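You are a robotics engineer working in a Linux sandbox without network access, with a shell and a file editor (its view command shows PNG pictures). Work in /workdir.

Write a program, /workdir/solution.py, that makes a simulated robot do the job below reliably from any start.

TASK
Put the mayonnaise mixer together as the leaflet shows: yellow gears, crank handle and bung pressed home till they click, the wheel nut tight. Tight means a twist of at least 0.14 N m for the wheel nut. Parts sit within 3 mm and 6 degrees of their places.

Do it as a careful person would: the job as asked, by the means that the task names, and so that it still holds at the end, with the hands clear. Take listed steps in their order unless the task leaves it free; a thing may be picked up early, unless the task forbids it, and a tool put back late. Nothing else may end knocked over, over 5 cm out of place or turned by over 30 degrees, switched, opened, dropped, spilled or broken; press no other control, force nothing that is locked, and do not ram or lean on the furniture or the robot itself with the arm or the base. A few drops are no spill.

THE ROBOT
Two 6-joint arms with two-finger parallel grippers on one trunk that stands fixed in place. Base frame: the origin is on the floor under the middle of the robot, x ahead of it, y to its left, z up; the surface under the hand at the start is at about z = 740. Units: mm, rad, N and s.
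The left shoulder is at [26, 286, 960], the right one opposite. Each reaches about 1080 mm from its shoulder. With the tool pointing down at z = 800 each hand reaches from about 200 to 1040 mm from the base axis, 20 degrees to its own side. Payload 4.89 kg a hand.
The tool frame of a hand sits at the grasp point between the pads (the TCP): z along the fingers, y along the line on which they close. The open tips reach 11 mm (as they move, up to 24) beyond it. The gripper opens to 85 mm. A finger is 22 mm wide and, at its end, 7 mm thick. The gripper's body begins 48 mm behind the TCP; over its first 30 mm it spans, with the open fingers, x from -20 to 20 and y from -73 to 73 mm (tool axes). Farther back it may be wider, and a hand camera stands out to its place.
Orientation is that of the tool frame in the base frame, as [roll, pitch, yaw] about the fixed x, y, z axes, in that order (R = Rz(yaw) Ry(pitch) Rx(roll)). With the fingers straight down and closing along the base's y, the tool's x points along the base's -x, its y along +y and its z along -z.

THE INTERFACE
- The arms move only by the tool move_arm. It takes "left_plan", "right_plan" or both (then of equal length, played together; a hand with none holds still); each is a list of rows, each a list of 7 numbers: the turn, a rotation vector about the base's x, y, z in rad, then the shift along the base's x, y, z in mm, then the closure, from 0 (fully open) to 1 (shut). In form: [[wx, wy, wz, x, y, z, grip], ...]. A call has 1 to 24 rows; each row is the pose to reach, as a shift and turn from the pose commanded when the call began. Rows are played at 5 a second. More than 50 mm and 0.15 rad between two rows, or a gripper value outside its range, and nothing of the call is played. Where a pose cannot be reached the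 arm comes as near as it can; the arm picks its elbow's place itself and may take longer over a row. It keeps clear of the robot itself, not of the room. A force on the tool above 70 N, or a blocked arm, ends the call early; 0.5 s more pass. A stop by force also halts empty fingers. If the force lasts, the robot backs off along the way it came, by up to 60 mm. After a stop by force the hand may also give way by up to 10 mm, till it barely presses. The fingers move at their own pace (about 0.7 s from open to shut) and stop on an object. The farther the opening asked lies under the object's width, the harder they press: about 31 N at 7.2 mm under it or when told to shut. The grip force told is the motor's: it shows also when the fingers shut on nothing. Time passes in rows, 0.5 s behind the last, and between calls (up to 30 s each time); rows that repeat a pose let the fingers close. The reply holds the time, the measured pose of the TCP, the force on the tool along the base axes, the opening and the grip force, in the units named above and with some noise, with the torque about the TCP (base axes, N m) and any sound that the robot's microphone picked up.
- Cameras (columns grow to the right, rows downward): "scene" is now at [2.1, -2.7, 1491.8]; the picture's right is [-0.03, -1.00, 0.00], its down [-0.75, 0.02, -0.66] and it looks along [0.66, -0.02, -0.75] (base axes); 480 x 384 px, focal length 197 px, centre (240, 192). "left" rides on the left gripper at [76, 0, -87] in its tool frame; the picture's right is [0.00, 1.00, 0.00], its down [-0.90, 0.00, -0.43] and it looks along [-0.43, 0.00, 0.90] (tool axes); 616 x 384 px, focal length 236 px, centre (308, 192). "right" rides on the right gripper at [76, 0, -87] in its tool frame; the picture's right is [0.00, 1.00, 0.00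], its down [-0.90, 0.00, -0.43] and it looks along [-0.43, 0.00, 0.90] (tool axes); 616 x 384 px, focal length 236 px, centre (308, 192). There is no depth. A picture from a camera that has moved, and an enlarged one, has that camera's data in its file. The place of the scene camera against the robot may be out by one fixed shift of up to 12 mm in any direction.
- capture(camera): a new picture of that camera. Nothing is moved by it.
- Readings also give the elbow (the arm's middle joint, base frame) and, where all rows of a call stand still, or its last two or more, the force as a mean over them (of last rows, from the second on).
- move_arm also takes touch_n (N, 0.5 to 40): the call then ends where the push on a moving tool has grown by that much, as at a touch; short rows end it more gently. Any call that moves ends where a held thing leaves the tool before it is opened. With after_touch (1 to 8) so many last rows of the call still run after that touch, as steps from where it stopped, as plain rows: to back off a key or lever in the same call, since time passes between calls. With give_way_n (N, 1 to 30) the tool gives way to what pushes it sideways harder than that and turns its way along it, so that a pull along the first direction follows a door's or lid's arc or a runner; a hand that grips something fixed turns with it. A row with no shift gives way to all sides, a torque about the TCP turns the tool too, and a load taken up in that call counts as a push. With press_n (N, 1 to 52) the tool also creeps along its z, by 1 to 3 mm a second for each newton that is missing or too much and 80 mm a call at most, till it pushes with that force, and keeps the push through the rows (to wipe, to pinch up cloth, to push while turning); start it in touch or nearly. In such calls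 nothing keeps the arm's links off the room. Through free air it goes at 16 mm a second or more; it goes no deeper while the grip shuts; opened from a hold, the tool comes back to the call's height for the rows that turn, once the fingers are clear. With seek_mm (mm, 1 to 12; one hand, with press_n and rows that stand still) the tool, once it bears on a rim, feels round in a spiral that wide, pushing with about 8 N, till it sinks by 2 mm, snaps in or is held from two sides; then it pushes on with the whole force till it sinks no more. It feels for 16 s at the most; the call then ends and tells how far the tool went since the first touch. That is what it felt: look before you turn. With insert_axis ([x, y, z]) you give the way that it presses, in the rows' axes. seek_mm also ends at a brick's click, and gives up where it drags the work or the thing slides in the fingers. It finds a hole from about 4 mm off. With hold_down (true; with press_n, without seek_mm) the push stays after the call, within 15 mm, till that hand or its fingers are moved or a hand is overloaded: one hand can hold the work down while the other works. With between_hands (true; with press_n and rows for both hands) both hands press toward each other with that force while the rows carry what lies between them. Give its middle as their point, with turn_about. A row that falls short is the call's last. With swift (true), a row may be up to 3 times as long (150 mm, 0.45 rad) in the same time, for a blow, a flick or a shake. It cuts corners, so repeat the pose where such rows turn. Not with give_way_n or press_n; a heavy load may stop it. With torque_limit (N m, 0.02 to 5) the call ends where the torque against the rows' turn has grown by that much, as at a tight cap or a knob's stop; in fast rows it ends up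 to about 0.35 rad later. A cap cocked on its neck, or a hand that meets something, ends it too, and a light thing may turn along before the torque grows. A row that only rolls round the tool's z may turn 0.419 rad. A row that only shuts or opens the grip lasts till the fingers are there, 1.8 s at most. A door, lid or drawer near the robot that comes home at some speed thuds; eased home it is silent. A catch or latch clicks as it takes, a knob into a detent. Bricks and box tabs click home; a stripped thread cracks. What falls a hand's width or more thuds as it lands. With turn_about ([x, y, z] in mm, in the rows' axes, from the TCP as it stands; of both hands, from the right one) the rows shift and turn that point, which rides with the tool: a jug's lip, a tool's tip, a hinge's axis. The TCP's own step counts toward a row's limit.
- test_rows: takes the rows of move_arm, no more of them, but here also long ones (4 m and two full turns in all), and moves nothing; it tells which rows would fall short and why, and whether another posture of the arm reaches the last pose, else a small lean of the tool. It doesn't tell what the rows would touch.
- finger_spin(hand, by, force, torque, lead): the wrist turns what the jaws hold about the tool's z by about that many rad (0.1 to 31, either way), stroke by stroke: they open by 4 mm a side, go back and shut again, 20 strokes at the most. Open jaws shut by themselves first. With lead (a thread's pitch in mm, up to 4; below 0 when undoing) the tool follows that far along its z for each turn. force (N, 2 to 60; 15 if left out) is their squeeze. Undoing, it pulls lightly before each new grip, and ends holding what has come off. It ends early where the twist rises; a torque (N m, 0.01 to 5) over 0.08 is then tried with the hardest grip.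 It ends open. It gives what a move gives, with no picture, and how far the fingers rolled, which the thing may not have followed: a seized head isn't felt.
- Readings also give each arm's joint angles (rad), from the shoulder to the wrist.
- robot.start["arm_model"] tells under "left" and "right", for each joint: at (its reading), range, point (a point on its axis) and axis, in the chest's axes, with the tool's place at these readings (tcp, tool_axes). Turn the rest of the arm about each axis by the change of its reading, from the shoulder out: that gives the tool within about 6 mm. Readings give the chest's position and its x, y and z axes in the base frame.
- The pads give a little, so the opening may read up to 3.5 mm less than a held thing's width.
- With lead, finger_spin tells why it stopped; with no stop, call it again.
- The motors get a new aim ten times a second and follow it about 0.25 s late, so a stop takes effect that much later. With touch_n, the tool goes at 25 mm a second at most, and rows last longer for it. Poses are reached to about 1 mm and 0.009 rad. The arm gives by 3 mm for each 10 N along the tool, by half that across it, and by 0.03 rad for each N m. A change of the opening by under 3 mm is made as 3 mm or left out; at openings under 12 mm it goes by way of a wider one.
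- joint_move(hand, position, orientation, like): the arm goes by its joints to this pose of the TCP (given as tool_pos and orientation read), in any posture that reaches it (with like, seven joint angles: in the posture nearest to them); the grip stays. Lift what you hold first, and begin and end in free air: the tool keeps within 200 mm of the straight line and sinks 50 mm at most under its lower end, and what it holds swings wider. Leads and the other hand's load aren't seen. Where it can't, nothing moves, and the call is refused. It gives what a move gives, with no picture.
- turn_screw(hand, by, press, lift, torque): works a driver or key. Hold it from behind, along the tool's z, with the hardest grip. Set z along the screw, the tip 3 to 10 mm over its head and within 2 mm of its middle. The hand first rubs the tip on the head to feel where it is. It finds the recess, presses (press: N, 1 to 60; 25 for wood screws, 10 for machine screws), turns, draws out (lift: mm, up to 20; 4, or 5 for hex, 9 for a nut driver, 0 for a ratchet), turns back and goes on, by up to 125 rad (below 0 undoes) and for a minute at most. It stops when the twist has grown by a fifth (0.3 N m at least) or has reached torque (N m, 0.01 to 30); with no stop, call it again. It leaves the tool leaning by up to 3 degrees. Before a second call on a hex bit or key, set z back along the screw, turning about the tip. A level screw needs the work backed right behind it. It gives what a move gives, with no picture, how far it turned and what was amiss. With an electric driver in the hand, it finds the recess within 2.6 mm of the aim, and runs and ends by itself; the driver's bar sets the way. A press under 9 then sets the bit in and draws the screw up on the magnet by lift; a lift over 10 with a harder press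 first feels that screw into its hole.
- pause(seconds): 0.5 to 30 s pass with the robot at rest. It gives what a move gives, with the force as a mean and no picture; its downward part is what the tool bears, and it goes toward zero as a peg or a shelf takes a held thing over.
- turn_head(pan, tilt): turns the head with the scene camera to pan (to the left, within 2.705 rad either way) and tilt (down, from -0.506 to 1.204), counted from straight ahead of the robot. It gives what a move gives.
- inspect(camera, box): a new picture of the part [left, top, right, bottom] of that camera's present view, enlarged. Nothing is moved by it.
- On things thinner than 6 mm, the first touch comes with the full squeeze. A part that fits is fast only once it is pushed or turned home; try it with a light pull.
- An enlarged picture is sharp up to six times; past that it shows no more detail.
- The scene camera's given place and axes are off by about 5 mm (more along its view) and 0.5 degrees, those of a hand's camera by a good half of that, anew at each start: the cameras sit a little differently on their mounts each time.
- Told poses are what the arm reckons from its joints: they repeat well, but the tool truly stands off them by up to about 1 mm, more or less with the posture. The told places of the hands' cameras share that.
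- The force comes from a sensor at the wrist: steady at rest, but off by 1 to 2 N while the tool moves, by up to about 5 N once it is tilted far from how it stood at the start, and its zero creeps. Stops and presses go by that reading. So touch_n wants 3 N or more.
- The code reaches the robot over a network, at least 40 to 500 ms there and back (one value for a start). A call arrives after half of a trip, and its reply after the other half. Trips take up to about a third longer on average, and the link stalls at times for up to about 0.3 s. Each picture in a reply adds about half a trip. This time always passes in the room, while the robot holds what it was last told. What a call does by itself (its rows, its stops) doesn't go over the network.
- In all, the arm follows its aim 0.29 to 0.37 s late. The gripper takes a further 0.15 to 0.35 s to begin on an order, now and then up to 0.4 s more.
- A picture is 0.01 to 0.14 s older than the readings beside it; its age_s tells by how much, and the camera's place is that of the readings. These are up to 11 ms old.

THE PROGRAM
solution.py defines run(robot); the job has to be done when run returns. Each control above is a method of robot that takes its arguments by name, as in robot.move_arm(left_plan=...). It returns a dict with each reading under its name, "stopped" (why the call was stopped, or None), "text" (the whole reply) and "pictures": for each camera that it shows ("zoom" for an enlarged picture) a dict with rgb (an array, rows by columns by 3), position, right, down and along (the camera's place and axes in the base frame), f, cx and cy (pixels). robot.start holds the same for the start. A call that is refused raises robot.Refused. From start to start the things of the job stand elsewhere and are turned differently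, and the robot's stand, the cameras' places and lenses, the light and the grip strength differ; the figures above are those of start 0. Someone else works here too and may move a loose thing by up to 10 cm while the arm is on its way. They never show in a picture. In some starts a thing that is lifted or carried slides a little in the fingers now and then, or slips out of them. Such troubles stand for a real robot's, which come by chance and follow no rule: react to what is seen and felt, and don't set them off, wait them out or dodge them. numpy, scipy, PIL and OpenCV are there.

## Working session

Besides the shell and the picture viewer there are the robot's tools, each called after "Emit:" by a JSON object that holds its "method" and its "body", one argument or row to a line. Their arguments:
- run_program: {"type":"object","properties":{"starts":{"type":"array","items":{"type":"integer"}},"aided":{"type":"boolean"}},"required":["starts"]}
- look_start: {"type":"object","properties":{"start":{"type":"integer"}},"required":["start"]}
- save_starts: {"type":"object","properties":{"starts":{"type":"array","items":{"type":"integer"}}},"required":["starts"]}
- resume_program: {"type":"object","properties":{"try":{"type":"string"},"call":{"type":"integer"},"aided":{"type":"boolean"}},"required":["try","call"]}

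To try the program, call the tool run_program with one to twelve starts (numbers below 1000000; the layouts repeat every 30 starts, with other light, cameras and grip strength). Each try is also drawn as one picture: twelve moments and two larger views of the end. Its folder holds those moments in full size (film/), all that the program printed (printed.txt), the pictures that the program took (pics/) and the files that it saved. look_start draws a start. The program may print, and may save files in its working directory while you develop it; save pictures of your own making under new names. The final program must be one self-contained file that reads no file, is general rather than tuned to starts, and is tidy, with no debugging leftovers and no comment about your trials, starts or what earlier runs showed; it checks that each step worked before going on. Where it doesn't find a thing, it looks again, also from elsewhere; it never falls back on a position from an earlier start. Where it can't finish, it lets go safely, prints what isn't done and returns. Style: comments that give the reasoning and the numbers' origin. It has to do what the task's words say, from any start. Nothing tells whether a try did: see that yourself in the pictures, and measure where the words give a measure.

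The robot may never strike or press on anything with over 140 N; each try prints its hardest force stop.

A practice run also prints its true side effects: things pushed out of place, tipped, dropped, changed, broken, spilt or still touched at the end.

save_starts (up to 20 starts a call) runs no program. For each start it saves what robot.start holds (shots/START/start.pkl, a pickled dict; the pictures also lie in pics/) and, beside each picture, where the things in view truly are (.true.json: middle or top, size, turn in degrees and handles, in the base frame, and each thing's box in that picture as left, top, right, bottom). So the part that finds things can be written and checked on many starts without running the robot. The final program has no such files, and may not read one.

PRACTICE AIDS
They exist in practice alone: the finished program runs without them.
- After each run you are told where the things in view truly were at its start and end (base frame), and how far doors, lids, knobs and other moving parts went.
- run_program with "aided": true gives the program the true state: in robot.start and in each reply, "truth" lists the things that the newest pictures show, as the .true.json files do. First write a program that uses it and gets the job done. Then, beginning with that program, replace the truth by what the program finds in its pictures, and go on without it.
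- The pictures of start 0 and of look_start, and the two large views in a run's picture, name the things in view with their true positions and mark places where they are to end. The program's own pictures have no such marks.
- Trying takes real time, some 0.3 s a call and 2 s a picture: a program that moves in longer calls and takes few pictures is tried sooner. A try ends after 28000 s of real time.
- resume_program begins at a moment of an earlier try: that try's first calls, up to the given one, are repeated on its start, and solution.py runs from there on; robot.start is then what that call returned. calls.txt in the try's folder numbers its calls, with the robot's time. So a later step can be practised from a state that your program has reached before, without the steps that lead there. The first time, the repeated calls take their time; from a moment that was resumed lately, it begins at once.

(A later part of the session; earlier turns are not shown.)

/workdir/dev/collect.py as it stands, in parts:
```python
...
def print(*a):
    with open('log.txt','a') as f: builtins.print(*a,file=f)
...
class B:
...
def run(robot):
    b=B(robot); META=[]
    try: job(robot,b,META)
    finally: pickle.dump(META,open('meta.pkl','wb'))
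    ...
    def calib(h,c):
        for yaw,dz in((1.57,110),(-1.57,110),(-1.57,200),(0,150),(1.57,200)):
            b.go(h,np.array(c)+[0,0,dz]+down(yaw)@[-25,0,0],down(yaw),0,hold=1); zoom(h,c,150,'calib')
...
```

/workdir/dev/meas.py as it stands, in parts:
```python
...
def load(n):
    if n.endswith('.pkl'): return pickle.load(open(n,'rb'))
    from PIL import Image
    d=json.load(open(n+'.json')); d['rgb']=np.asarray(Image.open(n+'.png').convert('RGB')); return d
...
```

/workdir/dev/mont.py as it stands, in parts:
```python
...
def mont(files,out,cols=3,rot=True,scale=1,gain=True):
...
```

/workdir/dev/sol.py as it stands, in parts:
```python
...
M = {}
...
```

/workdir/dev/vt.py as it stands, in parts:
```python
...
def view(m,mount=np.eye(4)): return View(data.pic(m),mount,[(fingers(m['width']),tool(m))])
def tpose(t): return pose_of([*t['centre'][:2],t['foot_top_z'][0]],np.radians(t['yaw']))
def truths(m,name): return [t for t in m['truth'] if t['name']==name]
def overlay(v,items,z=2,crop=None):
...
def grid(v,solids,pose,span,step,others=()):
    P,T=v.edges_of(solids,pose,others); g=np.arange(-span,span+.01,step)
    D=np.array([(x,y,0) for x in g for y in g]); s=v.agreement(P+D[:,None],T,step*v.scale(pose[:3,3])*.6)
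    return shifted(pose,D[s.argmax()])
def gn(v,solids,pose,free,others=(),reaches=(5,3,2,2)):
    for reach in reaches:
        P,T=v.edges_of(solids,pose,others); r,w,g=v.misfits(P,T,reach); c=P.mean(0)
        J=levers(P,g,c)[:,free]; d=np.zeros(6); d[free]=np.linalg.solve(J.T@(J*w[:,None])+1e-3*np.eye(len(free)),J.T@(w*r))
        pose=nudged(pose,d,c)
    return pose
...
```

```bash
cd /workdir && cat src/c_parts.py src/d_vision.py && cat dev/vt.py dev/data.py dev/build.py tmp/a.py
```

```text
# ------------------------------------------------------------------ the kit
SOCKETS = (-34.0, 8.0)
POST = 59.0
BUNG_HOLE, DRIPPER_HOLE = (-55.0, -28.0), (-55.0, 28.0)
M = {}
M['mixer lid'] = [Block((-76, -51, 8), (76, 51, 14), holes=[(-34, 0, 4.5), (8, 0, 4.5), (-55, -28, 6.2), (-55, 28, 5.4)]),
   Block((-22, -48, 14), (18, -40, 34), drawn=False),
   Lathe([(9, 14), (9, 16), (5, 16), (5, 35), (3, 37), (3, 46), (2, 47)], at=(POST, 0))]
M['mixer jar'] = [Glass((-80,-55,0),(80,55,8),corner=6), Glass((-71,-47,0),(71,47,93),corner=8)]+[Lathe([(9,16),(9,36)],at=(x,0),bore=[(4.5,16),(4.5,33),(6.5,36)]) for x in SOCKETS]
M['mixer beater'] = [Lathe([(4,0),(4,85),(3,86),(3,101.5),(2,103)]), Wires([(4,24),(17.5,30),(17.5,52),(4,64)],1.3)]
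M['small gear'] = [Lathe([(17,0),(17,8),(10,8),(10,20.5),(9,22)]), Teeth(14,0,[(17.3,1.8),(21,1.7),(23,.8)],8)]
M['crank wheel'] = [Lathe([(26,0),(26,8),(11,8),(11,22)],bore=[(5.4,0),(5.4,22)]), Teeth(21,np.pi,[(26.3,1.8),(30,1.7),(32,.8)],8), Lathe([(4.5,8),(4.5,12),(3,12),(3,24),(2,25)],at=(22.5,0))]
M['wheel nut'] = [Lathe([(11.7,0),(11.7,13.5),(10.5,15)])]
M['crank handle'] = [Lathe([(8,0),(8,13),(9,28),(6,33)])]
M['lid bung'] = [Lathe([(6,0),(6,10),(9,10),(9,26.5),(7.7,28)])]
M['oil dripper'] = [Lathe([(5,0),(5,12),(9,12),(9,28),(22,44),(22,62)],bore=[(3,28),(19.5,44),(19.5,62)])]
M['dripper needle'] = [Lathe([(2.3,0),(2.3,18),(5,18),(5,21),(2.3,21),(2.3,60),(7,60),(7,74.5),(5.5,76)])]

def fingertip(opening):
    return 24 - 76 + np.sqrt(76 ** 2 - (opening / 2) ** 2)
def fingers(opening):
    tip, half = fingertip(opening), opening / 2
    solids = []
    for x, near, far, z0, z1 in ((11.5, 0, 8, tip - 38, tip + 0.5), (9, 7, 16, tip - 38, tip - 3), (20, 0, 75, -70, tip - 34)):
        solids += [Block((-x, half + near, z0), (x, half + far, z1)), Block((-x, -half - far, z0), (x, -half - near, z1))]
    return solids

# ------------------------------------------------------------------ pictures

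class View:
    """A picture, with the camera that took it and whatever stood in its way."""

    def __init__(self, picture, mount, covers=()):
        self.rgb = np.asarray(picture["rgb"], np.float32)
        self.f, self.centre = picture["f"], np.array([picture["cx"], picture["cy"]]) - 0.5
        axes = np.column_stack([picture[key] for key in ("right", "down", "along")])
        self.told = pose_of(picture["position"], axes=Rotation.from_matrix(axes).as_matrix())
        self.camera = self.told @ mount
        self.covers = list(covers)
        self.smooth = cv2.GaussianBlur(self.rgb, (0, 0), 0.8)
        self.fields = {}

    @property
    def eye(self):
        return self.camera[:3, 3]

    def project(self, points):
        local = (points - self.eye) @ self.camera[:3, :3]
        return self.centre + self.f * local[..., :2] / np.maximum(local[..., 2:], 1.0)

    def shows(self, pixels, margin=3):
        return np.all((pixels > margin) & (pixels < np.array(self.rgb.shape[1::-1]) - 1 - margin), axis=-1)

    def scale(self, point):
        """Pixels for each mm at that point."""
        return self.f / max((point - self.eye) @ self.camera[:3, 2], 1.0)

    def read(self, image, pixels):
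        column = np.clip(np.rint(pixels[..., 0]).astype(int), 0, image.shape[1] - 1)
        row = np.clip(np.rint(pixels[..., 1]).astype(int), 0, image.shape[0] - 1)
        return image[row, column]

    def edge_field(self, slack):
        """At each pixel the edge's doubled angle as a complex number, of size 1 for a clear edge.

        Contrast counts against the brightness nearby, so that shade and sun weigh alike, and
        grain of any direction averages out. Edges are widened by `slack` pixels.
        """
        slack = round(2 * slack) / 2
        if slack not in self.fields:
            image = cv2.GaussianBlur(self.rgb, (0, 0), 1.1)
            level = cv2.GaussianBlur(self.rgb.mean(axis=2), (0, 0), 3)[..., None] + 25
            slope = (cv2.Sobel(image, cv2.CV_32F, 1, 0) + 1j * cv2.Sobel(image, cv2.CV_32F, 0, 1)) / (8 * level)
            field = (slope ** 2).mean(axis=2)
            field /= np.abs(field) + 0.016 ** 2
            if slack >= 1:
                blur = [cv2.GaussianBlur(np.ascontiguousarray(part), (0, 0), slack) for part in (field.real, field.imag)]
                field = (blur[0] + 1j * blur[1]) * np.hypot(1, slack / 1.8)
                field /= np.maximum(np.abs(field), 1)
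            field[[0, -1]], field[:, [0, -1]] = 0, 0
            self.fields[slack] = field
        return self.fields[slack]

    def edges_of(self, solids, pose, others=(), gap=1.2):
        """Those edges of a thing that this picture should show, in the base frame."""
        eye = apply(inverse(pose), self.eye)
        local = np.vstack([edge for solid in solids for edge in solid.edges(eye, gap)])
        points, along = apply(pose, local[:, :3]), local[:, 3:] @ pose[:3, :3].T
        keep = self.shows(self.project(points))
        keep[keep] = ~hidden(points[keep], self.eye, [(solids, pose), *others, *self.covers])
        return points[keep], along[keep]

    def normals(self, points, along):
        way = unit(self.project(points + 0.1 * along) - self.project(points))
        return way[..., ::-1] * [1, -1]

    def agreement(self, points, along, slack):
        """How well edges of the picture lie on these (1: all do); leading axes hold rival poses."""
        normal = self.normals(points, along)
        wanted = (normal[..., 0] - 1j * normal[..., 1]) ** 2
        return (self.read(self.edge_field(slack), self.project(points)) * wanted).real.mean(axis=-1)

    def misfits(self, points, along, reach):
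        """For each point: the offset in pixels to the best edge within reach, that edge's weight,
        and the pixels that the point goes toward it for each mm along the base axes."""
        pixels, normal = self.project(points), self.normals(points, along)
        offsets = np.arange(-np.ceil(reach) - 1.5, np.ceil(reach) + 1.6, 0.5)
        profile = 0
        for aside in (-1.5, 0, 1.5):
            places = (pixels + aside * normal[:, ::-1] * [1, -1])[:, None] + offsets[:, None] * normal[:, None]
            profile = profile + cv2.remap(self.smooth, places.astype(np.float32), None, cv2.INTER_CUBIC,
                                          borderMode=cv2.BORDER_REPLICATE) / 3
        slope = np.sqrt(((profile[:, 2:] - profile[:, :-2]) ** 2).mean(axis=2))
        slope /= profile.mean(axis=(1, 2))[:, None] + 25
        before, peak, after, offsets = slope[:, :-2], slope[:, 1:-1], slope[:, 2:], offsets[2:-2]
        strength = np.where((peak >= before) & (peak > after), peak ** 2 / (peak ** 2 + 0.03 ** 2), 0)
        best = np.arange(len(points)), (strength * np.exp(-(offsets / reach) ** 2)).argmax(axis=1)
        bend = np.minimum(before[best] - 2 * peak[best] + after[best], -1e-9)
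        offset = offsets[best[1]] + 0.25 * np.clip((before[best] - after[best]) / bend, -1, 1)
        gain = np.stack([((self.project(points + step) - self.project(points - step)) * normal).sum(axis=1)
                         for step in 0.5 * np.eye(3)], axis=1)
        return offset, strength[best] / (1 + (offset / (0.4 * reach)) ** 2), gain


def levers(points, gain, pivot):
    """Pixels for each unit of the six steps that nudged() takes."""
    return np.hstack([gain, np.cross(points - pivot, gain)])

import sys,os; sys.path.insert(0,'/workdir/dev')
exec(open('/workdir/dev/build.py').read())
from sol import *
import sol, data, pickle, glob
from mont import mont
np.set_printoptions(precision=2,suppress=True,linewidth=160)
def tool(m): return pose_of(m['pose'][0],axes=m['pose'][1])
def view(m,mount=np.eye(4)): return View(data.pic(m),mount,[(fingers(m['width']),tool(m))])
def tpose(t): return pose_of([*t['centre'][:2],t['foot_top_z'][0]],np.radians(t['yaw']))
def truths(m,name): return [t for t in m['truth'] if t['name']==name]
def overlay(v,items,z=2,crop=None):
    a=v.rgb*min(3,235/np.percentile(v.rgb,99))
    im=cv2.resize(a.clip(0,255).astype('uint8'),None,fx=z,fy=z,interpolation=cv2.INTER_CUBIC)
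    allp=[]
    for it in items:
        P,T=v.edges_of(*it) if len(it)!=2 or not isinstance(it[0],np.ndarray) else it
        for p in (v.project(P)+.5)*z-.5:
            cv2.circle(im,(int(p[0]*16),int(p[1]*16)),14,(255,0,255),-1,cv2.LINE_AA,4); allp.append(p)
    if crop and allp:
        c=(np.min(allp,0)+np.max(allp,0))/2; x=int(np.clip(c[0]-crop[0]/2,0,im.shape[1]-crop[0])); y=int(np.clip(c[1]-crop[1]/2,0,im.shape[0]-crop[1]))
        im=im[y:y+crop[1],x:x+crop[0]]
    return np.ascontiguousarray(im)
def grid(v,solids,pose,span,step,others=()):
    P,T=v.edges_of(solids,pose,others); g=np.arange(-span,span+.01,step)
    D=np.array([(x,y,0) for x in g for y in g]); s=v.agreement(P+D[:,None],T,step*v.scale(pose[:3,3])*.6)
    return shifted(pose,D[s.argmax()])
def gn(v,solids,pose,free,others=(),reaches=(5,3,2,2)):
    for reach in reaches:
        P,T=v.edges_of(solids,pose,others); r,w,g=v.misfits(P,T,reach); c=P.mean(0)
        J=levers(P,g,c)[:,free]; d=np.zeros(6); d[free]=np.linalg.solve(J.T@(J*w[:,None])+1e-3*np.eye(len(free)),J.T@(w*r))
        pose=nudged(pose,d,c)
    return pose
def ba(views,solids,pose,others=()):
    mount=np.eye(4); cam=np.zeros(6)
    poses=[gn(v,solids,grid(v,solids,pose,7,1),[0,1,2,5]) for v in views]
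    data_=[]
    for v,p in zip(views,poses):
        P,T=v.edges_of(solids,p); r,w,g=v.misfits(P,T,3)
        n=v.normals(P,T); data_.append((apply(inverse(p),P),v.project(P)+n*r[:,None],n,w))
    from scipy.optimize import least_squares
    def res(x):
        mount=pose_of(x[:3],axes=turn(x[3:6])); p=nudged(pose,np.array([x[6],x[7],0,0,0,x[8]]),pose[:3,3]); out=[]
        for v,(L,uv,n,w) in zip(views,data_):
            v.camera=v.told@mount; out.append(((v.project(apply(p,L))-uv)*n).sum(1)*np.sqrt(w))
        return np.concatenate(out+[x[:3]/3*3,x[3:6]/.005*3])
    s=least_squares(res,np.zeros(9),x_scale=[1,1,1,.005,.005,.005,1,1,.01],loss='soft_l1',f_scale=.5); x=s.x; r=res(x)
    return pose_of(x[:3],axes=turn(x[3:6])),nudged(pose,np.array([x[6],x[7],0,0,0,x[8]]),pose[:3,3]),x,np.sqrt((r**2).mean())
import pickle,glob,numpy as np,re,os
from PIL import Image
def run(d):
    M=pickle.load(open(d+'/meta.pkl','rb'))
    fs=[f for f in sorted(glob.glob(d+'/pics/*.png')) if not os.path.basename(f).startswith('000_')]
    assert len(fs)==len(M),(d,len(fs),len(M))
    for m,f in zip(M,fs): m['file']=f
    return M
def pic(m):
    p=dict(m['pic']); p['rgb']=np.asarray(Image.open(m['file']).convert('RGB')); return p
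RUNS=sorted(glob.glob('/workdir/runs/009_*')+glob.glob('/workdir/runs/010_*'),key=lambda s:int(s.split('start')[1]))
import glob
s=''.join(open(f).read() for f in sorted(glob.glob('/workdir/src/*.py')))
open('/workdir/dev/sol.py','w').write(s)
import sys;sys.path.insert(0,'dev')
from vt import *
import time
C={}
for d in data.RUNS:
    Mx=data.run(d)
    for h in('left','right'):
        ms=[m for m in Mx if m['tag']=='calib' and m['hand']==h]
        t=truths(ms[0],'mixer lid')[0]; p0=tpose(t); vs=[view(m) for m in ms]
        t0=time.time(); mount,p,x,rms=ba(vs,M['mixer lid'][:2],p0)
        e=[gn(v,M['mixer lid'][:2],p,[0,1,5])[:2,3]-p[:2,3] for v in vs]
        print(d[-7:],h,x[:3],x[3:6]*1000,x[6:8],round(np.degrees(x[8]),2),round(rms,2),np.abs(e).max().round(2),round(time.time()-t0,1))
        C[d,h]=mount
        if d==data.RUNS[0]: C[h]=overlay(vs[0],[(M['mixer lid'],p)])
mont([C.pop('left'),C.pop('right')],'tmp/m.png',1,gain=False,scale=.8)
pickle.dump(C,open('tmp/calib.pkl','wb'))
```

```bash
cd /workdir && cat dev/collect.py dev/lib.py
```

```text
import numpy as np, pickle, time, builtins
def print(*a):
    with open('log.txt','a') as f: builtins.print(*a,file=f)
from scipy.spatial.transform import Rotation as Rot
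np.set_printoptions(precision=2,suppress=True,linewidth=150)
def Rz(a): return Rot.from_euler('z',a).as_matrix()
def Ry(a): return Rot.from_euler('y',a).as_matrix()
DOWN=np.diag([-1.,1,-1])
def down(yaw,pitch=0): return Rz(yaw)@Ry(-pitch)@DOWN
def wrap(a,p=2*np.pi): return (a+p/2)%p-p/2
CAM=np.array([76.,0,-87]); ALONG=np.array([-.43,0,.903])
def G(w): return float(np.clip(1-w/85,0,1))
class B:
    def __init__(s,robot):
        s.r=robot; s.last=robot.start; s.g={}
        for h in('left','right'): s.g[h]=G(s.last[h+'_width']) if s.last[h+'_grip_force']<3 else 1.
    def pose(s,h):
        return np.array(s.last[h+'_tool_pos']),Rot.from_euler('xyz',s.last[h+'_orientation']).as_matrix()
    def show(s,h,tag=''):
        l=s.last
        extra=[x for x in l['text'].split('\n') if not x.startswith(('left','right','chest','head','time'))]
        print(tag,'t',l['time_s'],l[h+'_tool_pos'],l[h+'_orientation'],'F',l[h+'_wrist_force'],'T',l[h+'_wrist_torque'],'w',l[h+'_width'],l[h+'_grip_force'],extra)
    def rows(s,h,rows,**kw):
        s.last=s.r.move_arm(**{h+'_plan':[[float(v) for v in r] for r in rows]},**kw); s.g[h]=rows[-1][6]
        if s.last['stopped']: print('STOP',s.last['stopped'])
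        return s.last
    def go(s,h,p,R=None,g=None,step=45,hold=0,**kw):
        p0,R0=s.pose(h)
        if R is None:R=R0
        if g is None:g=s.g[h]
        w=Rot.from_matrix(R@R0.T).as_rotvec(); d=np.array(p,float)-p0
        n=int(max(1,np.ceil(np.linalg.norm(d)/step),np.ceil(np.linalg.norm(w)/.14)))
        if n+hold>24:
            s.go(h,p0+d/2,Rot.from_rotvec(w/2).as_matrix()@R0,g,step,**kw); return s.go(h,p,R,g,step,hold,**kw)
        rows=[[*(w*k/n),*(d*k/n),g] for k in range(1,n+1)]
        return s.rows(h,rows+[rows[-1]]*hold,**kw)
    def exact(s,h,p,R,g=None,v=False):
        s.go(h,p,R,g,hold=1)
        for i in range(3):
            p0,R0=s.pose(h); e=p0-p; w=Rot.from_matrix(R0@R.T).as_rotvec()
            if v: print('  err',e,w*1000)
            if np.linalg.norm(e)<.25 and np.linalg.norm(w)<.002: break
            s.go(h,p,R,hold=1)
    def rel(s,h,d,step=45,hold=0,g=None,**kw):
        d=np.array(d,float); n=int(max(1,np.ceil(np.linalg.norm(d)/step)));g=s.g[h] if g is None else g
        rows=[[0,0,0,*(d*k/n),g] for k in range(1,n+1)]
        return s.rows(h,rows+[rows[-1]]*hold,**kw)
    def grip(s,h,g): return s.rows(h,[[0,0,0,0,0,0,g]])
    def view(s,h,t,R,dist):
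        c=np.array(t)-R@ALONG*dist
        return s.go(h,c-R@CAM,R)
    def zoom(s,h,t,mm,name=None):
        p,R=s.pose(h)
        if h=='scene': pass
        d=R.T@(np.array(t)-p)-CAM; z=d@ALONG
        u=308+236.5*d[1]/z; v=192+236.5*(d@np.array([-.903,0,-.43]))/z
        hh=max(mm*236.5/z/2,32); hw=hh*616/384
        box=[int(max(0,u-hw)),int(max(0,v-hh)),int(min(616,u+hw)),int(min(384,v+hh))]
        r=s.r.inspect(camera=h,box=box); s.last=r if h+'_tool_pos' in r else s.last
        if name: pickle.dump(r['pictures']['zoom'],open(name+'.pkl','wb'))
        return r
    def truth(s,cam='scene'):
        r=s.r.capture(camera=cam); T={}
        for t in r['truth']: T.setdefault(t['name'],[]).append(t)
        return T
def brief(T,*names):
    for n in names:
        for t in T.get(n,[]): print('   TRUTH',n,t['centre'],t['yaw'],t['tilt'],t['foot_top_z'])
def run(robot):
    b=B(robot); META=[]
    try: job(robot,b,META)
    finally: pickle.dump(META,open('meta.pkl','wb'))
def job(robot,b,META):
    K={}
    def note(r,h,tag):
        p=r['pictures'].get('zoom') or r['pictures'][h]
        META.append(dict(tag=tag,hand=h,pic={k:v for k,v in p.items() if k!='rgb'},pose=b.pose(h),width=b.last[h+'_width'],truth=r['truth']))
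        T={}
        for t in r['truth']: T.setdefault(t['name'],[]).append(t)
        return T
    def cap(h,tag): return note(robot.capture(camera=h),h,tag)
    def zoom(h,t,mm,tag): return note(b.zoom(h,t,mm),h,tag)
    def near(T,name,p):
        if name not in T: return None
        return min(T[name],key=lambda t:np.linalg.norm(np.array(t['centre'])-p))
    b.go('left',[600,340,1120],down(0),0); T=cap('left','survey')
    b.go('right',[600,-300,1120],down(0),0); T.update(cap('right','survey'))
    b.go('left',[560,40,1090],down(0),0); T.update({k:v for k,v in cap('left','surveyjar').items() if k=='mixer jar'})
    J=[T['mixer jar'][0]]
    def jar(x,y,z): return np.array([*J[0]['centre'][:2],0])+Rz(np.radians(J[0]['yaw']))@[x,y,z]
    def jy(): return np.radians(J[0]['yaw'])
    def upd(T,tag):
        if 'mixer jar' in T:
            n=T['mixer jar'][0]
            if np.linalg.norm(np.subtract(n['centre'],J[0]['centre']))>2: print('JAR MOVED',tag,J[0]['centre'],J[0]['yaw'],n['centre'],n['yaw'])
            J[0]=n
    def calib(h,c):
        for yaw,dz in((1.57,110),(-1.57,110),(-1.57,200),(0,150),(1.57,200)):
            b.go(h,np.array(c)+[0,0,dz]+down(yaw)@[-25,0,0],down(yaw),0,hold=1); zoom(h,c,150,'calib')
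    def pick(h,t,dz,w,yawf,off=(0,0)):
        name=t['name']
        for k in range(4):
            yaw=yawf(t)
            c=np.array(t['centre'],float); p=c+Rz(np.radians(t['yaw']))@[*off,0]; p[2]=t['foot_top_z'][0]+dz+23.5
            b.go(h,[p[0],p[1],max(900,p[2]+90)],down(yaw),G(w+24),hold=1)
            n=near(zoom(h,c,170 if name in('mixer lid','mixer beater') else 110,'hover '+name),name,c) or near(cap(h,'wide '+name),name,c)
            if np.linalg.norm(n['centre']-c)>2: print('MOVED hover',name,c,n['centre'],n['yaw'],n['tilt']); t=n; continue
            b.go(h,p+[0,0,30],down(yaw)); b.go(h,p,down(yaw),step=5,touch_n=8,hold=1)
            n=near(zoom(h,p-[0,0,35],110 if name in('mixer lid','mixer beater') else 70,'pre '+name),name,c) or near(cap(h,'wide '+name),name,c)
            if np.linalg.norm(n['centre']-c)>2: print('MOVED pre',name,c,n['centre'],n['yaw'],n['tilt']); t=n; b.rel(h,[0,0,90]); continue
            b.grip(h,1); rel0=held(h,name,'gripped')
            b.rel(h,[0,0,30],step=10); b.go(h,[p[0],p[1],p[2]+125 if name!='mixer beater' else 976],down(yaw))
            rel=held(h,name,'lifted')
            if b.last[h+'_width']>2:
                if np.linalg.norm(rel-rel0)>2: print('SLID lifted',name,rel0,rel)
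                return rel0,yaw
            t=near(cap(h,'lost '+name),name,c); print('LOST on lift',name,t)
            if t is None or t['tilt']>5: return None,yaw
        return None,yaw
    def held(h,name,tag):
        p,R=b.pose(h)
        n=near(zoom(h,p-[0,0,40],120 if name in('mixer lid','mixer beater') else 70,tag+' '+name),name,p)
        if n is None: return np.zeros(4)
        return np.array([*(R.T@(n['centre']-p)),n['tilt']])
    def put(h,name,xy,dz,ztop,zend,yaw,f,w,rel0):
        if rel0 is None: return
        z=ztop+dz+23.5
        for k in range(3):
            q=jar(*xy,0); q0=q.copy()
            s=down(yaw)@([-40,0,0] if name!='mixer lid' else [0,0,0])
            if name=='mixer lid': s=Rz(jy())@[0,110,0]
            b.go(h,[q[0]+s[0],q[1]+s[1],max(z+45,976 if name=='mixer beater' else 940)],down(yaw),hold=1)
            upd(zoom(h,jar(0,0,840 if name!='mixer beater' else 790),150,'target '+name),name)
            if np.linalg.norm(jar(*xy,0)-q0)<2: break
        q=jar(*xy,0)
        b.go(h,[q[0],q[1],b.pose(h)[0][2]],down(yaw))
        b.go(h,[q[0],q[1],z+5],down(yaw),hold=1)
        rel=held(h,name,'over')
        if b.last[h+'_width']<2:
            print('LOST on carry',name,[t for t in robot.capture(camera='scene')['truth'] if t['name']==name]); META.append(dict(tag='scene')); b.rel(h,[0,0,80]); return
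        if np.linalg.norm(rel-rel0)>2: print('SLID over',name,rel0,rel)
        b.rel(h,[0,0,-(ztop-zend+9)],step=4,touch_n=4)
        if f: b.rel(h,[0,0,0],hold=8,press_n=f)
        b.show(h,'put '+name)
        b.grip(h,G(w+12)); b.rel(h,[0,0,70],hold=1)
        T=zoom(h,jar(*xy,zend+20),120,'done '+name); upd(T,name); n=near(T,name,jar(*xy,zend))
        if n: print('  result',name,n['foot_top_z'][0]-zend,n['tilt'])
        b.rel(h,[0,0,30])
    h='left'; L=T['mixer lid'][0]
    calib(h,[*L['centre'][:2],780])
    for k,sx in enumerate((-34,8)):
        r,y=pick(h,T['mixer beater'][k],68,8,lambda t:0)
        put(h,'mixer beater',(sx,0),68,776,756,wrap(jy(),np.pi/2),0,8,r)
    def lidyaw(t):
        ly=np.radians(t['yaw']); d=wrap(jy()-ly); y0=wrap(ly,np.pi)
        K['d']=d
        return y0-np.sign(y0)*np.pi if abs(y0+d)>2 else y0
    r,y=pick(h,L,16,8,lidyaw,(-2,-44))
    put(h,'mixer lid',(-2,-44),16,860,826,y+K['d'],0,8,r)
    b.go(h,[560,380,1050],down(0),0); h='right'
    calib(h,jar(0,0,860))
    for k,sx in enumerate((-34,8)):
        r,y=pick(h,T['small gear'][k],10,20,lambda t:0)
        put(h,'small gear',(sx,0),10,859,843,0,24,20,r)
    def wy(t):
        ly=np.radians(t['yaw']); d=wrap(jy()-ly); y0=wrap(ly,np.pi); K['d']=d
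        return y0-np.sign(y0)*np.pi if abs(y0+d)>2 else y0
    r,y=pick(h,T['crank wheel'][0],10,21,wy); put(h,'crank wheel',(59,0),10,873,842,y+K['d'],0,21,r)
    r,y=pick(h,T['wheel nut'][0],7,23,lambda t:0); put(h,'wheel nut',(59,0),7,873,870,0,0,23,r)
    r,y=pick(h,T['crank handle'][0],18,18,lambda t:0); put(h,'crank handle',(81,0),18,867,854,wrap(jy(),np.pi),18,18,r)
    r,y=pick(h,T['lid bung'][0],16,18,lambda t:0); put(h,'lid bung',(-55,-28),16,840,830,wrap(jy()+.93,np.pi),18,18,r)
    r,y=pick(h,T['oil dripper'][0],47,44,lambda t:0); put(h,'oil dripper',(-55,28),47,840,828,0,0,44,r)
    r,y=pick(h,T['dripper needle'][0],62,14,lambda t:0); put(h,'dripper needle',(-55,28),62,890,836,0,0,14,r)
import numpy as np, pickle, time
from scipy.spatial.transform import Rotation as Rot
np.set_printoptions(precision=2,suppress=True,linewidth=150)
def Rz(a): return Rot.from_euler('z',a).as_matrix()
def Ry(a): return Rot.from_euler('y',a).as_matrix()
DOWN=np.diag([-1.,1,-1])
def down(yaw,pitch=0): return Rz(yaw)@Ry(-pitch)@DOWN
def wrap(a,p=2*np.pi): return (a+p/2)%p-p/2
CAM=np.array([76.,0,-87]); ALONG=np.array([-.43,0,.903])
def G(w): return float(np.clip(1-w/85,0,1))
class B:
    def __init__(s,robot):
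        s.r=robot; s.last=robot.start; s.g={}
        for h in('left','right'): s.g[h]=G(s.last[h+'_width']) if s.last[h+'_grip_force']<3 else 1.
    def pose(s,h):
        return np.array(s.last[h+'_tool_pos']),Rot.from_euler('xyz',s.last[h+'_orientation']).as_matrix()
    def show(s,h,tag=''):
        l=s.last
        extra=[x for x in l['text'].split('\n') if not x.startswith(('left','right','chest','head','time'))]
        print(tag,'t',l['time_s'],l[h+'_tool_pos'],l[h+'_orientation'],'F',l[h+'_wrist_force'],'T',l[h+'_wrist_torque'],'w',l[h+'_width'],l[h+'_grip_force'],extra)
    def rows(s,h,rows,**kw):
        s.last=s.r.move_arm(**{h+'_plan':[[float(v) for v in r] for r in rows]},**kw); s.g[h]=rows[-1][6]
        if s.last['stopped']: print('STOP',s.last['stopped'])
        return s.last
    def go(s,h,p,R=None,g=None,step=45,hold=0,**kw):
        p0,R0=s.pose(h)
        if R is None:R=R0
        if g is None:g=s.g[h]
        w=Rot.from_matrix(R@R0.T).as_rotvec(); d=np.array(p,float)-p0
        n=int(max(1,np.ceil(np.linalg.norm(d)/step),np.ceil(np.linalg.norm(w)/.14)))
        if n+hold>24:
            s.go(h,p0+d/2,Rot.from_rotvec(w/2).as_matrix()@R0,g,step,**kw); return s.go(h,p,R,g,step,hold,**kw)
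        rows=[[*(w*k/n),*(d*k/n),g] for k in range(1,n+1)]
        return s.rows(h,rows+[rows[-1]]*hold,**kw)
    def exact(s,h,p,R,g=None,v=False):
        s.go(h,p,R,g,hold=1)
        for i in range(3):
            p0,R0=s.pose(h); e=p0-p; w=Rot.from_matrix(R0@R.T).as_rotvec()
            if v: print('  err',e,w*1000)
            if np.linalg.norm(e)<.25 and np.linalg.norm(w)<.002: break
            s.go(h,p,R,hold=1)
    def rel(s,h,d,step=45,hold=0,g=None,**kw):
        d=np.array(d,float); n=int(max(1,np.ceil(np.linalg.norm(d)/step)));g=s.g[h] if g is None else g
        rows=[[0,0,0,*(d*k/n),g] for k in range(1,n+1)]
        return s.rows(h,rows+[rows[-1]]*hold,**kw)
    def grip(s,h,g): return s.rows(h,[[0,0,0,0,0,0,g]])
    def view(s,h,t,R,dist):
        c=np.array(t)-R@ALONG*dist
        return s.go(h,c-R@CAM,R)
    def zoom(s,h,t,mm,name=None):
        p,R=s.pose(h)
        if h=='scene': pass
        d=R.T@(np.array(t)-p)-CAM; z=d@ALONG
        u=308+236.5*d[1]/z; v=192+236.5*(d@np.array([-.903,0,-.43]))/z
        hh=max(mm*236.5/z/2,32); hw=hh*616/384
        box=[int(max(0,u-hw)),int(max(0,v-hh)),int(min(616,u+hw)),int(min(384,v+hh))]
        r=s.r.inspect(camera=h,box=box); s.last=r if h+'_tool_pos' in r else s.last
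        if name: pickle.dump(r['pictures']['zoom'],open(name+'.pkl','wb'))
        return r
    def truth(s,cam='scene'):
        r=s.r.capture(camera=cam); T={}
        for t in r['truth']: T.setdefault(t['name'],[]).append(t)
        return T
def brief(T,*names):
    for n in names:
        for t in T.get(n,[]): print('   TRUTH',n,t['centre'],t['yaw'],t['tilt'],t['foot_top_z'])
```

```bash
cd /workdir && cat dev/mont.py && cat > tmp/b.py <<'E'
import sys;sys.path.insert(0,'dev')
from vt import *
d=data.RUNS[0]; Mx=data.run(d)
print([ (i,m['tag']) for i,m in enumerate(Mx)])
print(Mx[0]['truth'][:3])
mont([m['file'] for m in Mx[:3]]+[d+'/pics/000_scene.png'],'tmp/m.png',2)
E
python tmp/b.py
```

```text
import sys,numpy as np
from PIL import Image,ImageDraw
def mont(files,out,cols=3,rot=True,scale=1,gain=True):
    ims=[]
    for f in files:
        im=Image.open(f).convert('RGB') if isinstance(f,str) else Image.fromarray(f)
        if rot: im=im.rotate(180)
        if gain:
            a=np.asarray(im).astype(float); a=a*min(2.5,240/max(1,np.percentile(a,99.5))); im=Image.fromarray(a.clip(0,255).astype('uint8'))
        if scale!=1: im=im.resize((int(im.width*scale),int(im.height*scale)),Image.LANCZOS)
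        if isinstance(f,str): ImageDraw.Draw(im).text((2,2),f.split('/')[-1],fill=(255,0,255))
        ims.append(im)
    w=max(i.width for i in ims);h=max(i.height for i in ims)
    M=Image.new('RGB',(w*min(cols,len(ims)),h*((len(ims)+cols-1)//cols)))
    for k,i in enumerate(ims): M.paste(i,(k%cols*w,k//cols*h))
    M.save(out)
if __name__=='__main__':
    mont(sys.argv[3:],sys.argv[1],int(sys.argv[2]))
[(0, 'survey'), (1, 'survey'), (2, 'surveyjar'), (3, 'calib'), (4, 'calib'), (5, 'calib'), (6, 'calib'), (7, 'calib'), (8, 'hover mixer beater'), (9, 'pre mixer beater'), (10, 'gripped mixer beater'), (11, 'lifted mixer beater'), (12, 'target mixer beater'), (13, 'over mixer beater'), (14, 'done mixer beater'), (15, 'hover mixer beater'), (16, 'pre mixer beater'), (17, 'gripped mixer beater'), (18, 'lifted mixer beater'), (19, 'target mixer beater'), (20, 'over mixer beater'), (21, 'done mixer beater'), (22, 'hover mixer lid'), (23, 'pre mixer lid'), (24, 'gripped mixer lid'), (25, 'lifted mixer lid'), (26, 'target mixer lid'), (27, 'over mixer lid'), (28, 'done mixer lid'), (29, 'calib'), (30, 'calib'), (31, 'calib'), (32, 'calib'), (33, 'calib'), (34, 'hover small gear'), (35, 'pre small gear'), (36, 'gripped small gear'), (37, 'lifted small gear'), (38, 'target small gear'), (39, 'over small gear'), (40, 'done small gear'), (41, 'hover small gear'), (42, 'pre small gear'), (43, 'gripped small gear'), (44, 'lifted small gear'), (45, 'target small gear'), (46, 'over small gear'), (47, 'done small gear'), (48, 'hover crank wheel'), (49, 'pre crank wheel'), (50, 'gripped crank wheel'), (51, 'lifted crank wheel'), (52, 'target crank wheel'), (53, 'over crank wheel'), (54, 'done crank wheel'), (55, 'hover wheel nut'), (56, 'pre wheel nut'), (57, 'gripped wheel nut'), (58,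 'lifted wheel nut'), (59, 'target wheel nut'), (60, 'over wheel nut'), (61, 'done wheel nut'), (62, 'hover crank handle'), (63, 'pre crank handle'), (64, 'gripped crank handle'), (65, 'lifted crank handle'), (66, 'target crank handle'), (67, 'over crank handle'), (68, 'done crank handle'), (69, 'hover lid bung'), (70, 'pre lid bung'), (71, 'gripped lid bung'), (72, 'lifted lid bung'), (73, 'target lid bung'), (74, 'over lid bung'), (75, 'done lid bung'), (76, 'hover oil dripper'), (77, 'pre oil dripper'), (78, 'gripped oil dripper'), (79, 'lifted oil dripper'), (80, 'target oil dripper'), (81, 'over oil dripper'), (82, 'done oil dripper'), (83, 'hover dripper needle'), (84, 'pre dripper needle'), (85, 'gripped dripper needle'), (86, 'lifted dripper needle'), (87, 'target dripper needle'), (88, 'over dripper needle'), (89, 'done dripper needle')]
[{'name': 'mixer jar', 'centre': [722.0, -90.0, 786.0], 'size': [160.0, 110.0, 93.0], 'yaw': 30.0, 'tilt': 0, 'foot_top_z': [740.0, 833.0]}, {'name': 'mixer beater', 'centre': [658.0, 387.0, 795.0], 'size': [38.0, 38.0, 103.0], 'yaw': -99.0, 'tilt': 0, 'foot_top_z': [744.0, 847.0]}, {'name': 'mixer beater', 'centre': [642.0, 288.0, 795.0], 'size': [38.0, 38.0, 103.0], 'yaw': -99.0, 'tilt': 0, 'foot_top_z': [744.0, 847.0]}]
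```

View /workdir/tmp/m.png

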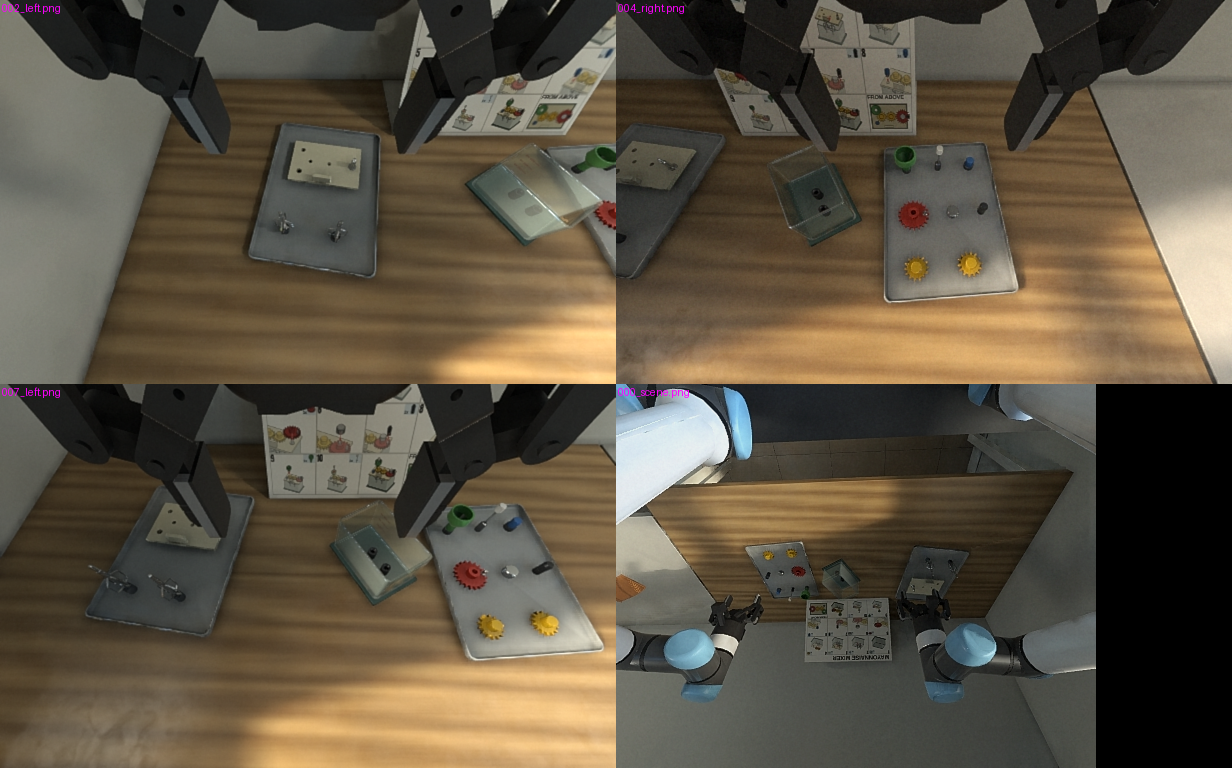

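```bash
cd /workdir && cat > tmp/b.py <<'E'
import sys;sys.path.insert(0,'dev')
from vt import *
C=pickle.load(open('tmp/calib.pkl','rb'))
d=data.RUNS[int(sys.argv[1])]; Mx=data.run(d); ims=[]
for m in Mx:
    k=m['tag'].split(' ',1)
    if k[0] in sys.argv[2].split(',') and k[1] in sys.argv[3].split(','):
        v=view(m,C[d,m['hand']]); t=min(truths(m,k[1]),key=lambda t:np.linalg.norm(np.array(t['centre'][:2])-m['pose'][0][:2]))
        p=tpose(t); p=gn(v,M[k[1]],grid(v,M[k[1]],p,3,.5),[0,1])
        print(m['tag'],(p-tpose(t))[:3,3],t['yaw'],t['size'])
        ims.append(overlay(v,[(M[k[1]],p)],z=2,crop=(500,500)))
mont(ims,'tmp/m.png',3,gain=False)
E
python tmp/b.py 0 hover,pre "small gear,crank wheel"
```

```text
hover small gear [0.17 0.04 0.  ] -86.0 [46.0, 46.0, 22.0]
pre small gear [-0.38  0.46  0.  ] -86.0 [46.0, 46.0, 22.0]
hover small gear [-0.03 -0.1   0.  ] -86.0 [46.0, 46.0, 22.0]
pre small gear [-0.46  0.51  0.  ] -86.0 [46.0, 46.0, 22.0]
hover crank wheel [0.06 0.64 0.  ] -86.0 [64.0, 64.0, 22.0]
pre crank wheel [0.24 1.01 0.  ] -86.0 [64.0, 64.0, 22.0]
```

View /workdir/tmp/m.png

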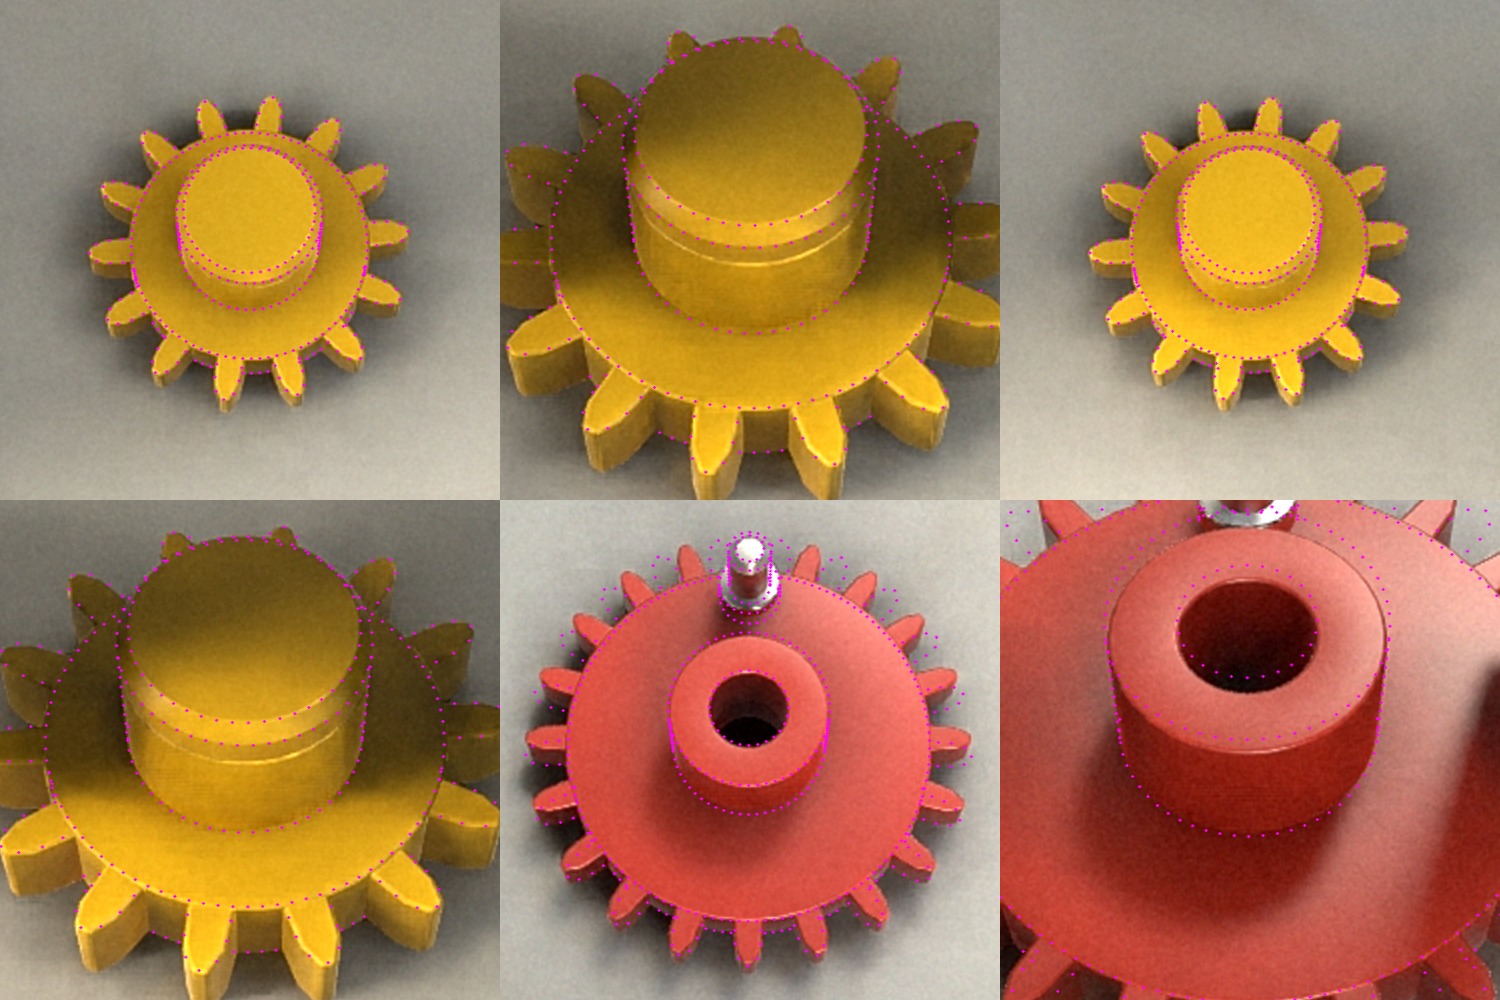

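```bash
cd /workdir && sed -i 's/Lathe(\[(26,0),(26,8),(11,8),(11,22)\],bore=\[(5.4,0),(5.4,22)\]), Teeth(21,np.pi,/Lathe([(26,0),(26,8),(11,8),(11,20)],bore=[(5.5,0),(5.5,20)]), Teeth(20,0,/; s/(3,12),(3,24),(2,25)\],at=(22.5,0)/(2.5,12),(2.5,21),(1.8,22)],at=(22,0)/' src/c_parts.py && sed -i 's/crop=(500,500)/crop=(400,500)/; s/.png.,3,gain/.png'"'"',4,gain/' tmp/b.py && python tmp/b.py 0 hover,pre "wheel nut,crank handle,lid bung,oil dripper"
```

```text
hover wheel nut [0.96 0.05 0.  ] -86.0 [23.0, 23.0, 15.0]
pre wheel nut [ 0.18 -0.18  0.  ] -86.0 [23.0, 23.0, 15.0]
hover crank handle [-0.14 -0.59  0.  ] -86.0 [18.0, 18.0, 33.0]
pre crank handle [-0.56 -0.03  0.  ] -86.0 [18.0, 18.0, 33.0]
hover lid bung [-0.02  0.59  0.  ] -86.0 [18.0, 18.0, 28.0]
pre lid bung [-0.15  0.58  0.  ] -86.0 [18.0, 18.0, 28.0]
hover oil dripper [ 0.18 -0.04  0.  ] -86.0 [44.0, 44.0, 62.0]
pre oil dripper [0.05 0.13 0.  ] -86.0 [44.0, 44.0, 62.0]
```

View /workdir/tmp/m.png

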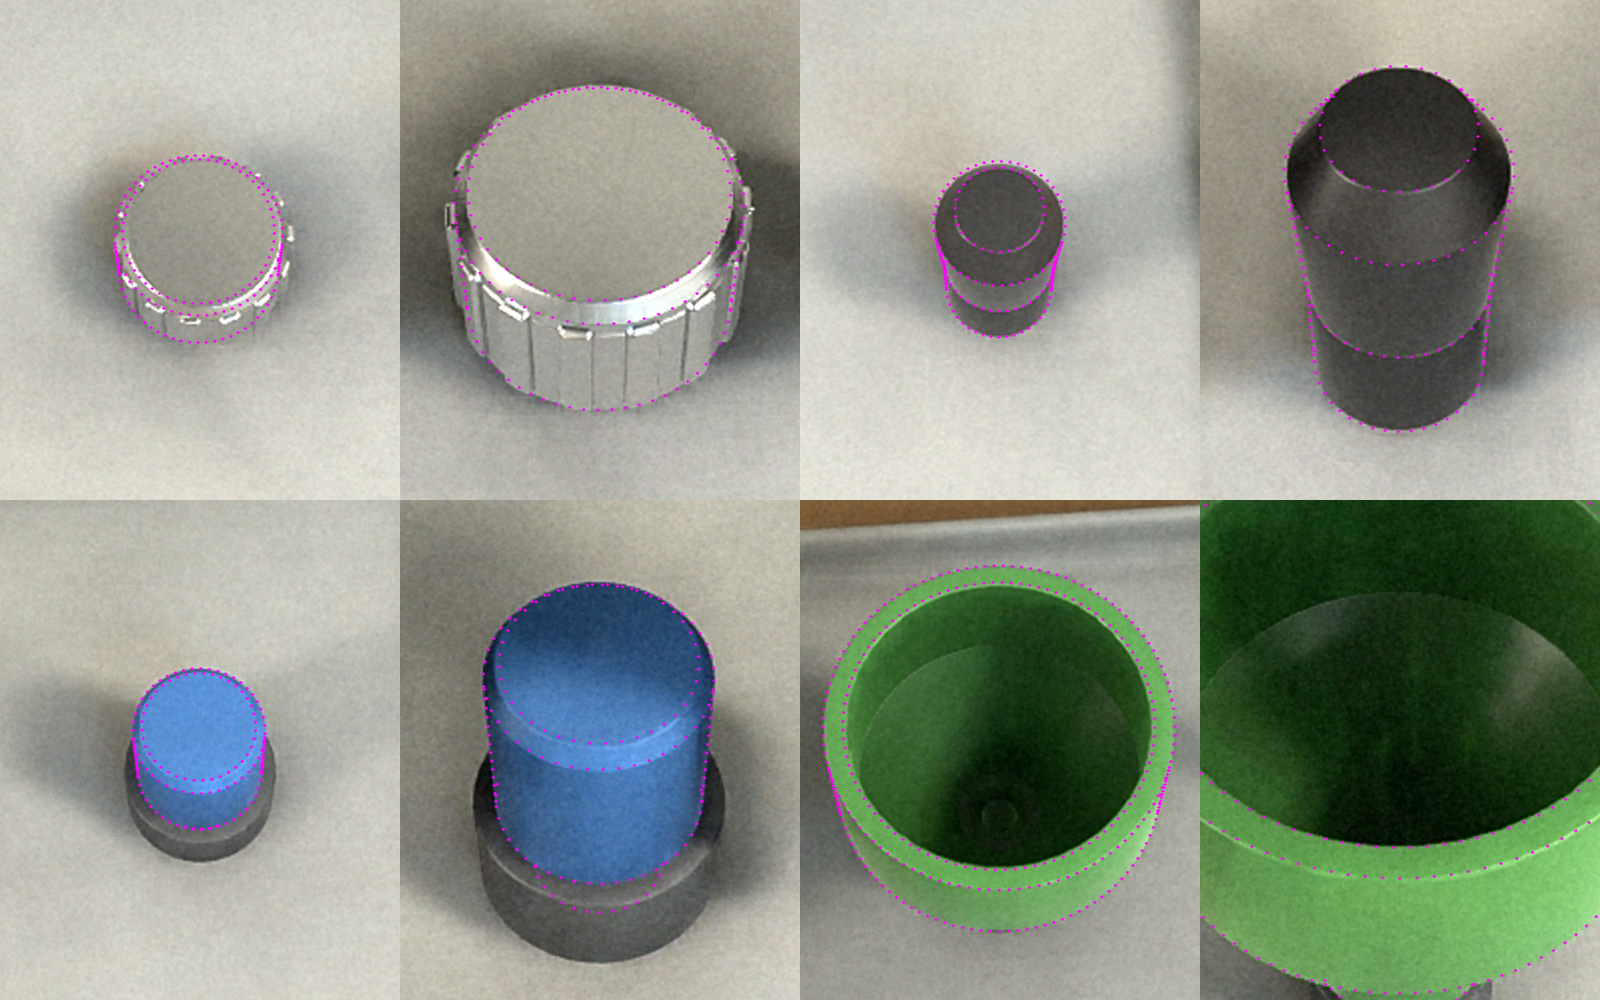

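```bash
cd /workdir && cat > tmp/b.py <<'E'
import sys;sys.path.insert(0,'dev')
from vt import *
C=pickle.load(open('tmp/calib.pkl','rb'))
d=data.RUNS[int(sys.argv[1])]; Mx=data.run(d); ims=[]
for a in sys.argv[2:]:
    i,name=a.split(':'); m=Mx[int(i)]; name=[n for n in M if name in n][0]
    v=view(m,C[d,m['hand']]); t=min(truths(m,name),key=lambda t:np.linalg.norm(np.array(t['centre'][:2])-m['pose'][0][:2]))
    p=tpose(t); p=gn(v,M[name],grid(v,M[name],p,2,.5),[0,1])
    print(m['tag'],(p-tpose(t))[:3,3],t['yaw'],t['size'])
    ims.append(overlay(v,[(M[name],p)],z=2,crop=(540,700)))
mont(ims,'tmp/m.png',3,gain=False)
E
python tmp/b.py 0 8:beater 9:beater 11:beater 83:needle 84:needle 86:needle
```

```text
hover mixer beater [-0.43  0.32  0.  ] -99.0 [38.0, 38.0, 103.0]
pre mixer beater [-0.37  0.53  0.  ] -99.0 [38.0, 38.0, 103.0]
lifted mixer beater [ 0.27 -0.02  0.  ] -99.0 [38.0, 38.0, 103.0]
hover dripper needle [0.42 0.09 0.  ] -86.0 [14.0, 14.0, 76.0]
pre dripper needle [-0.37  0.45  0.  ] -86.0 [14.0, 14.0, 76.0]
lifted dripper needle [ 0.73 -0.12  0.  ] -86.0 [14.0, 14.0, 76.0]
```

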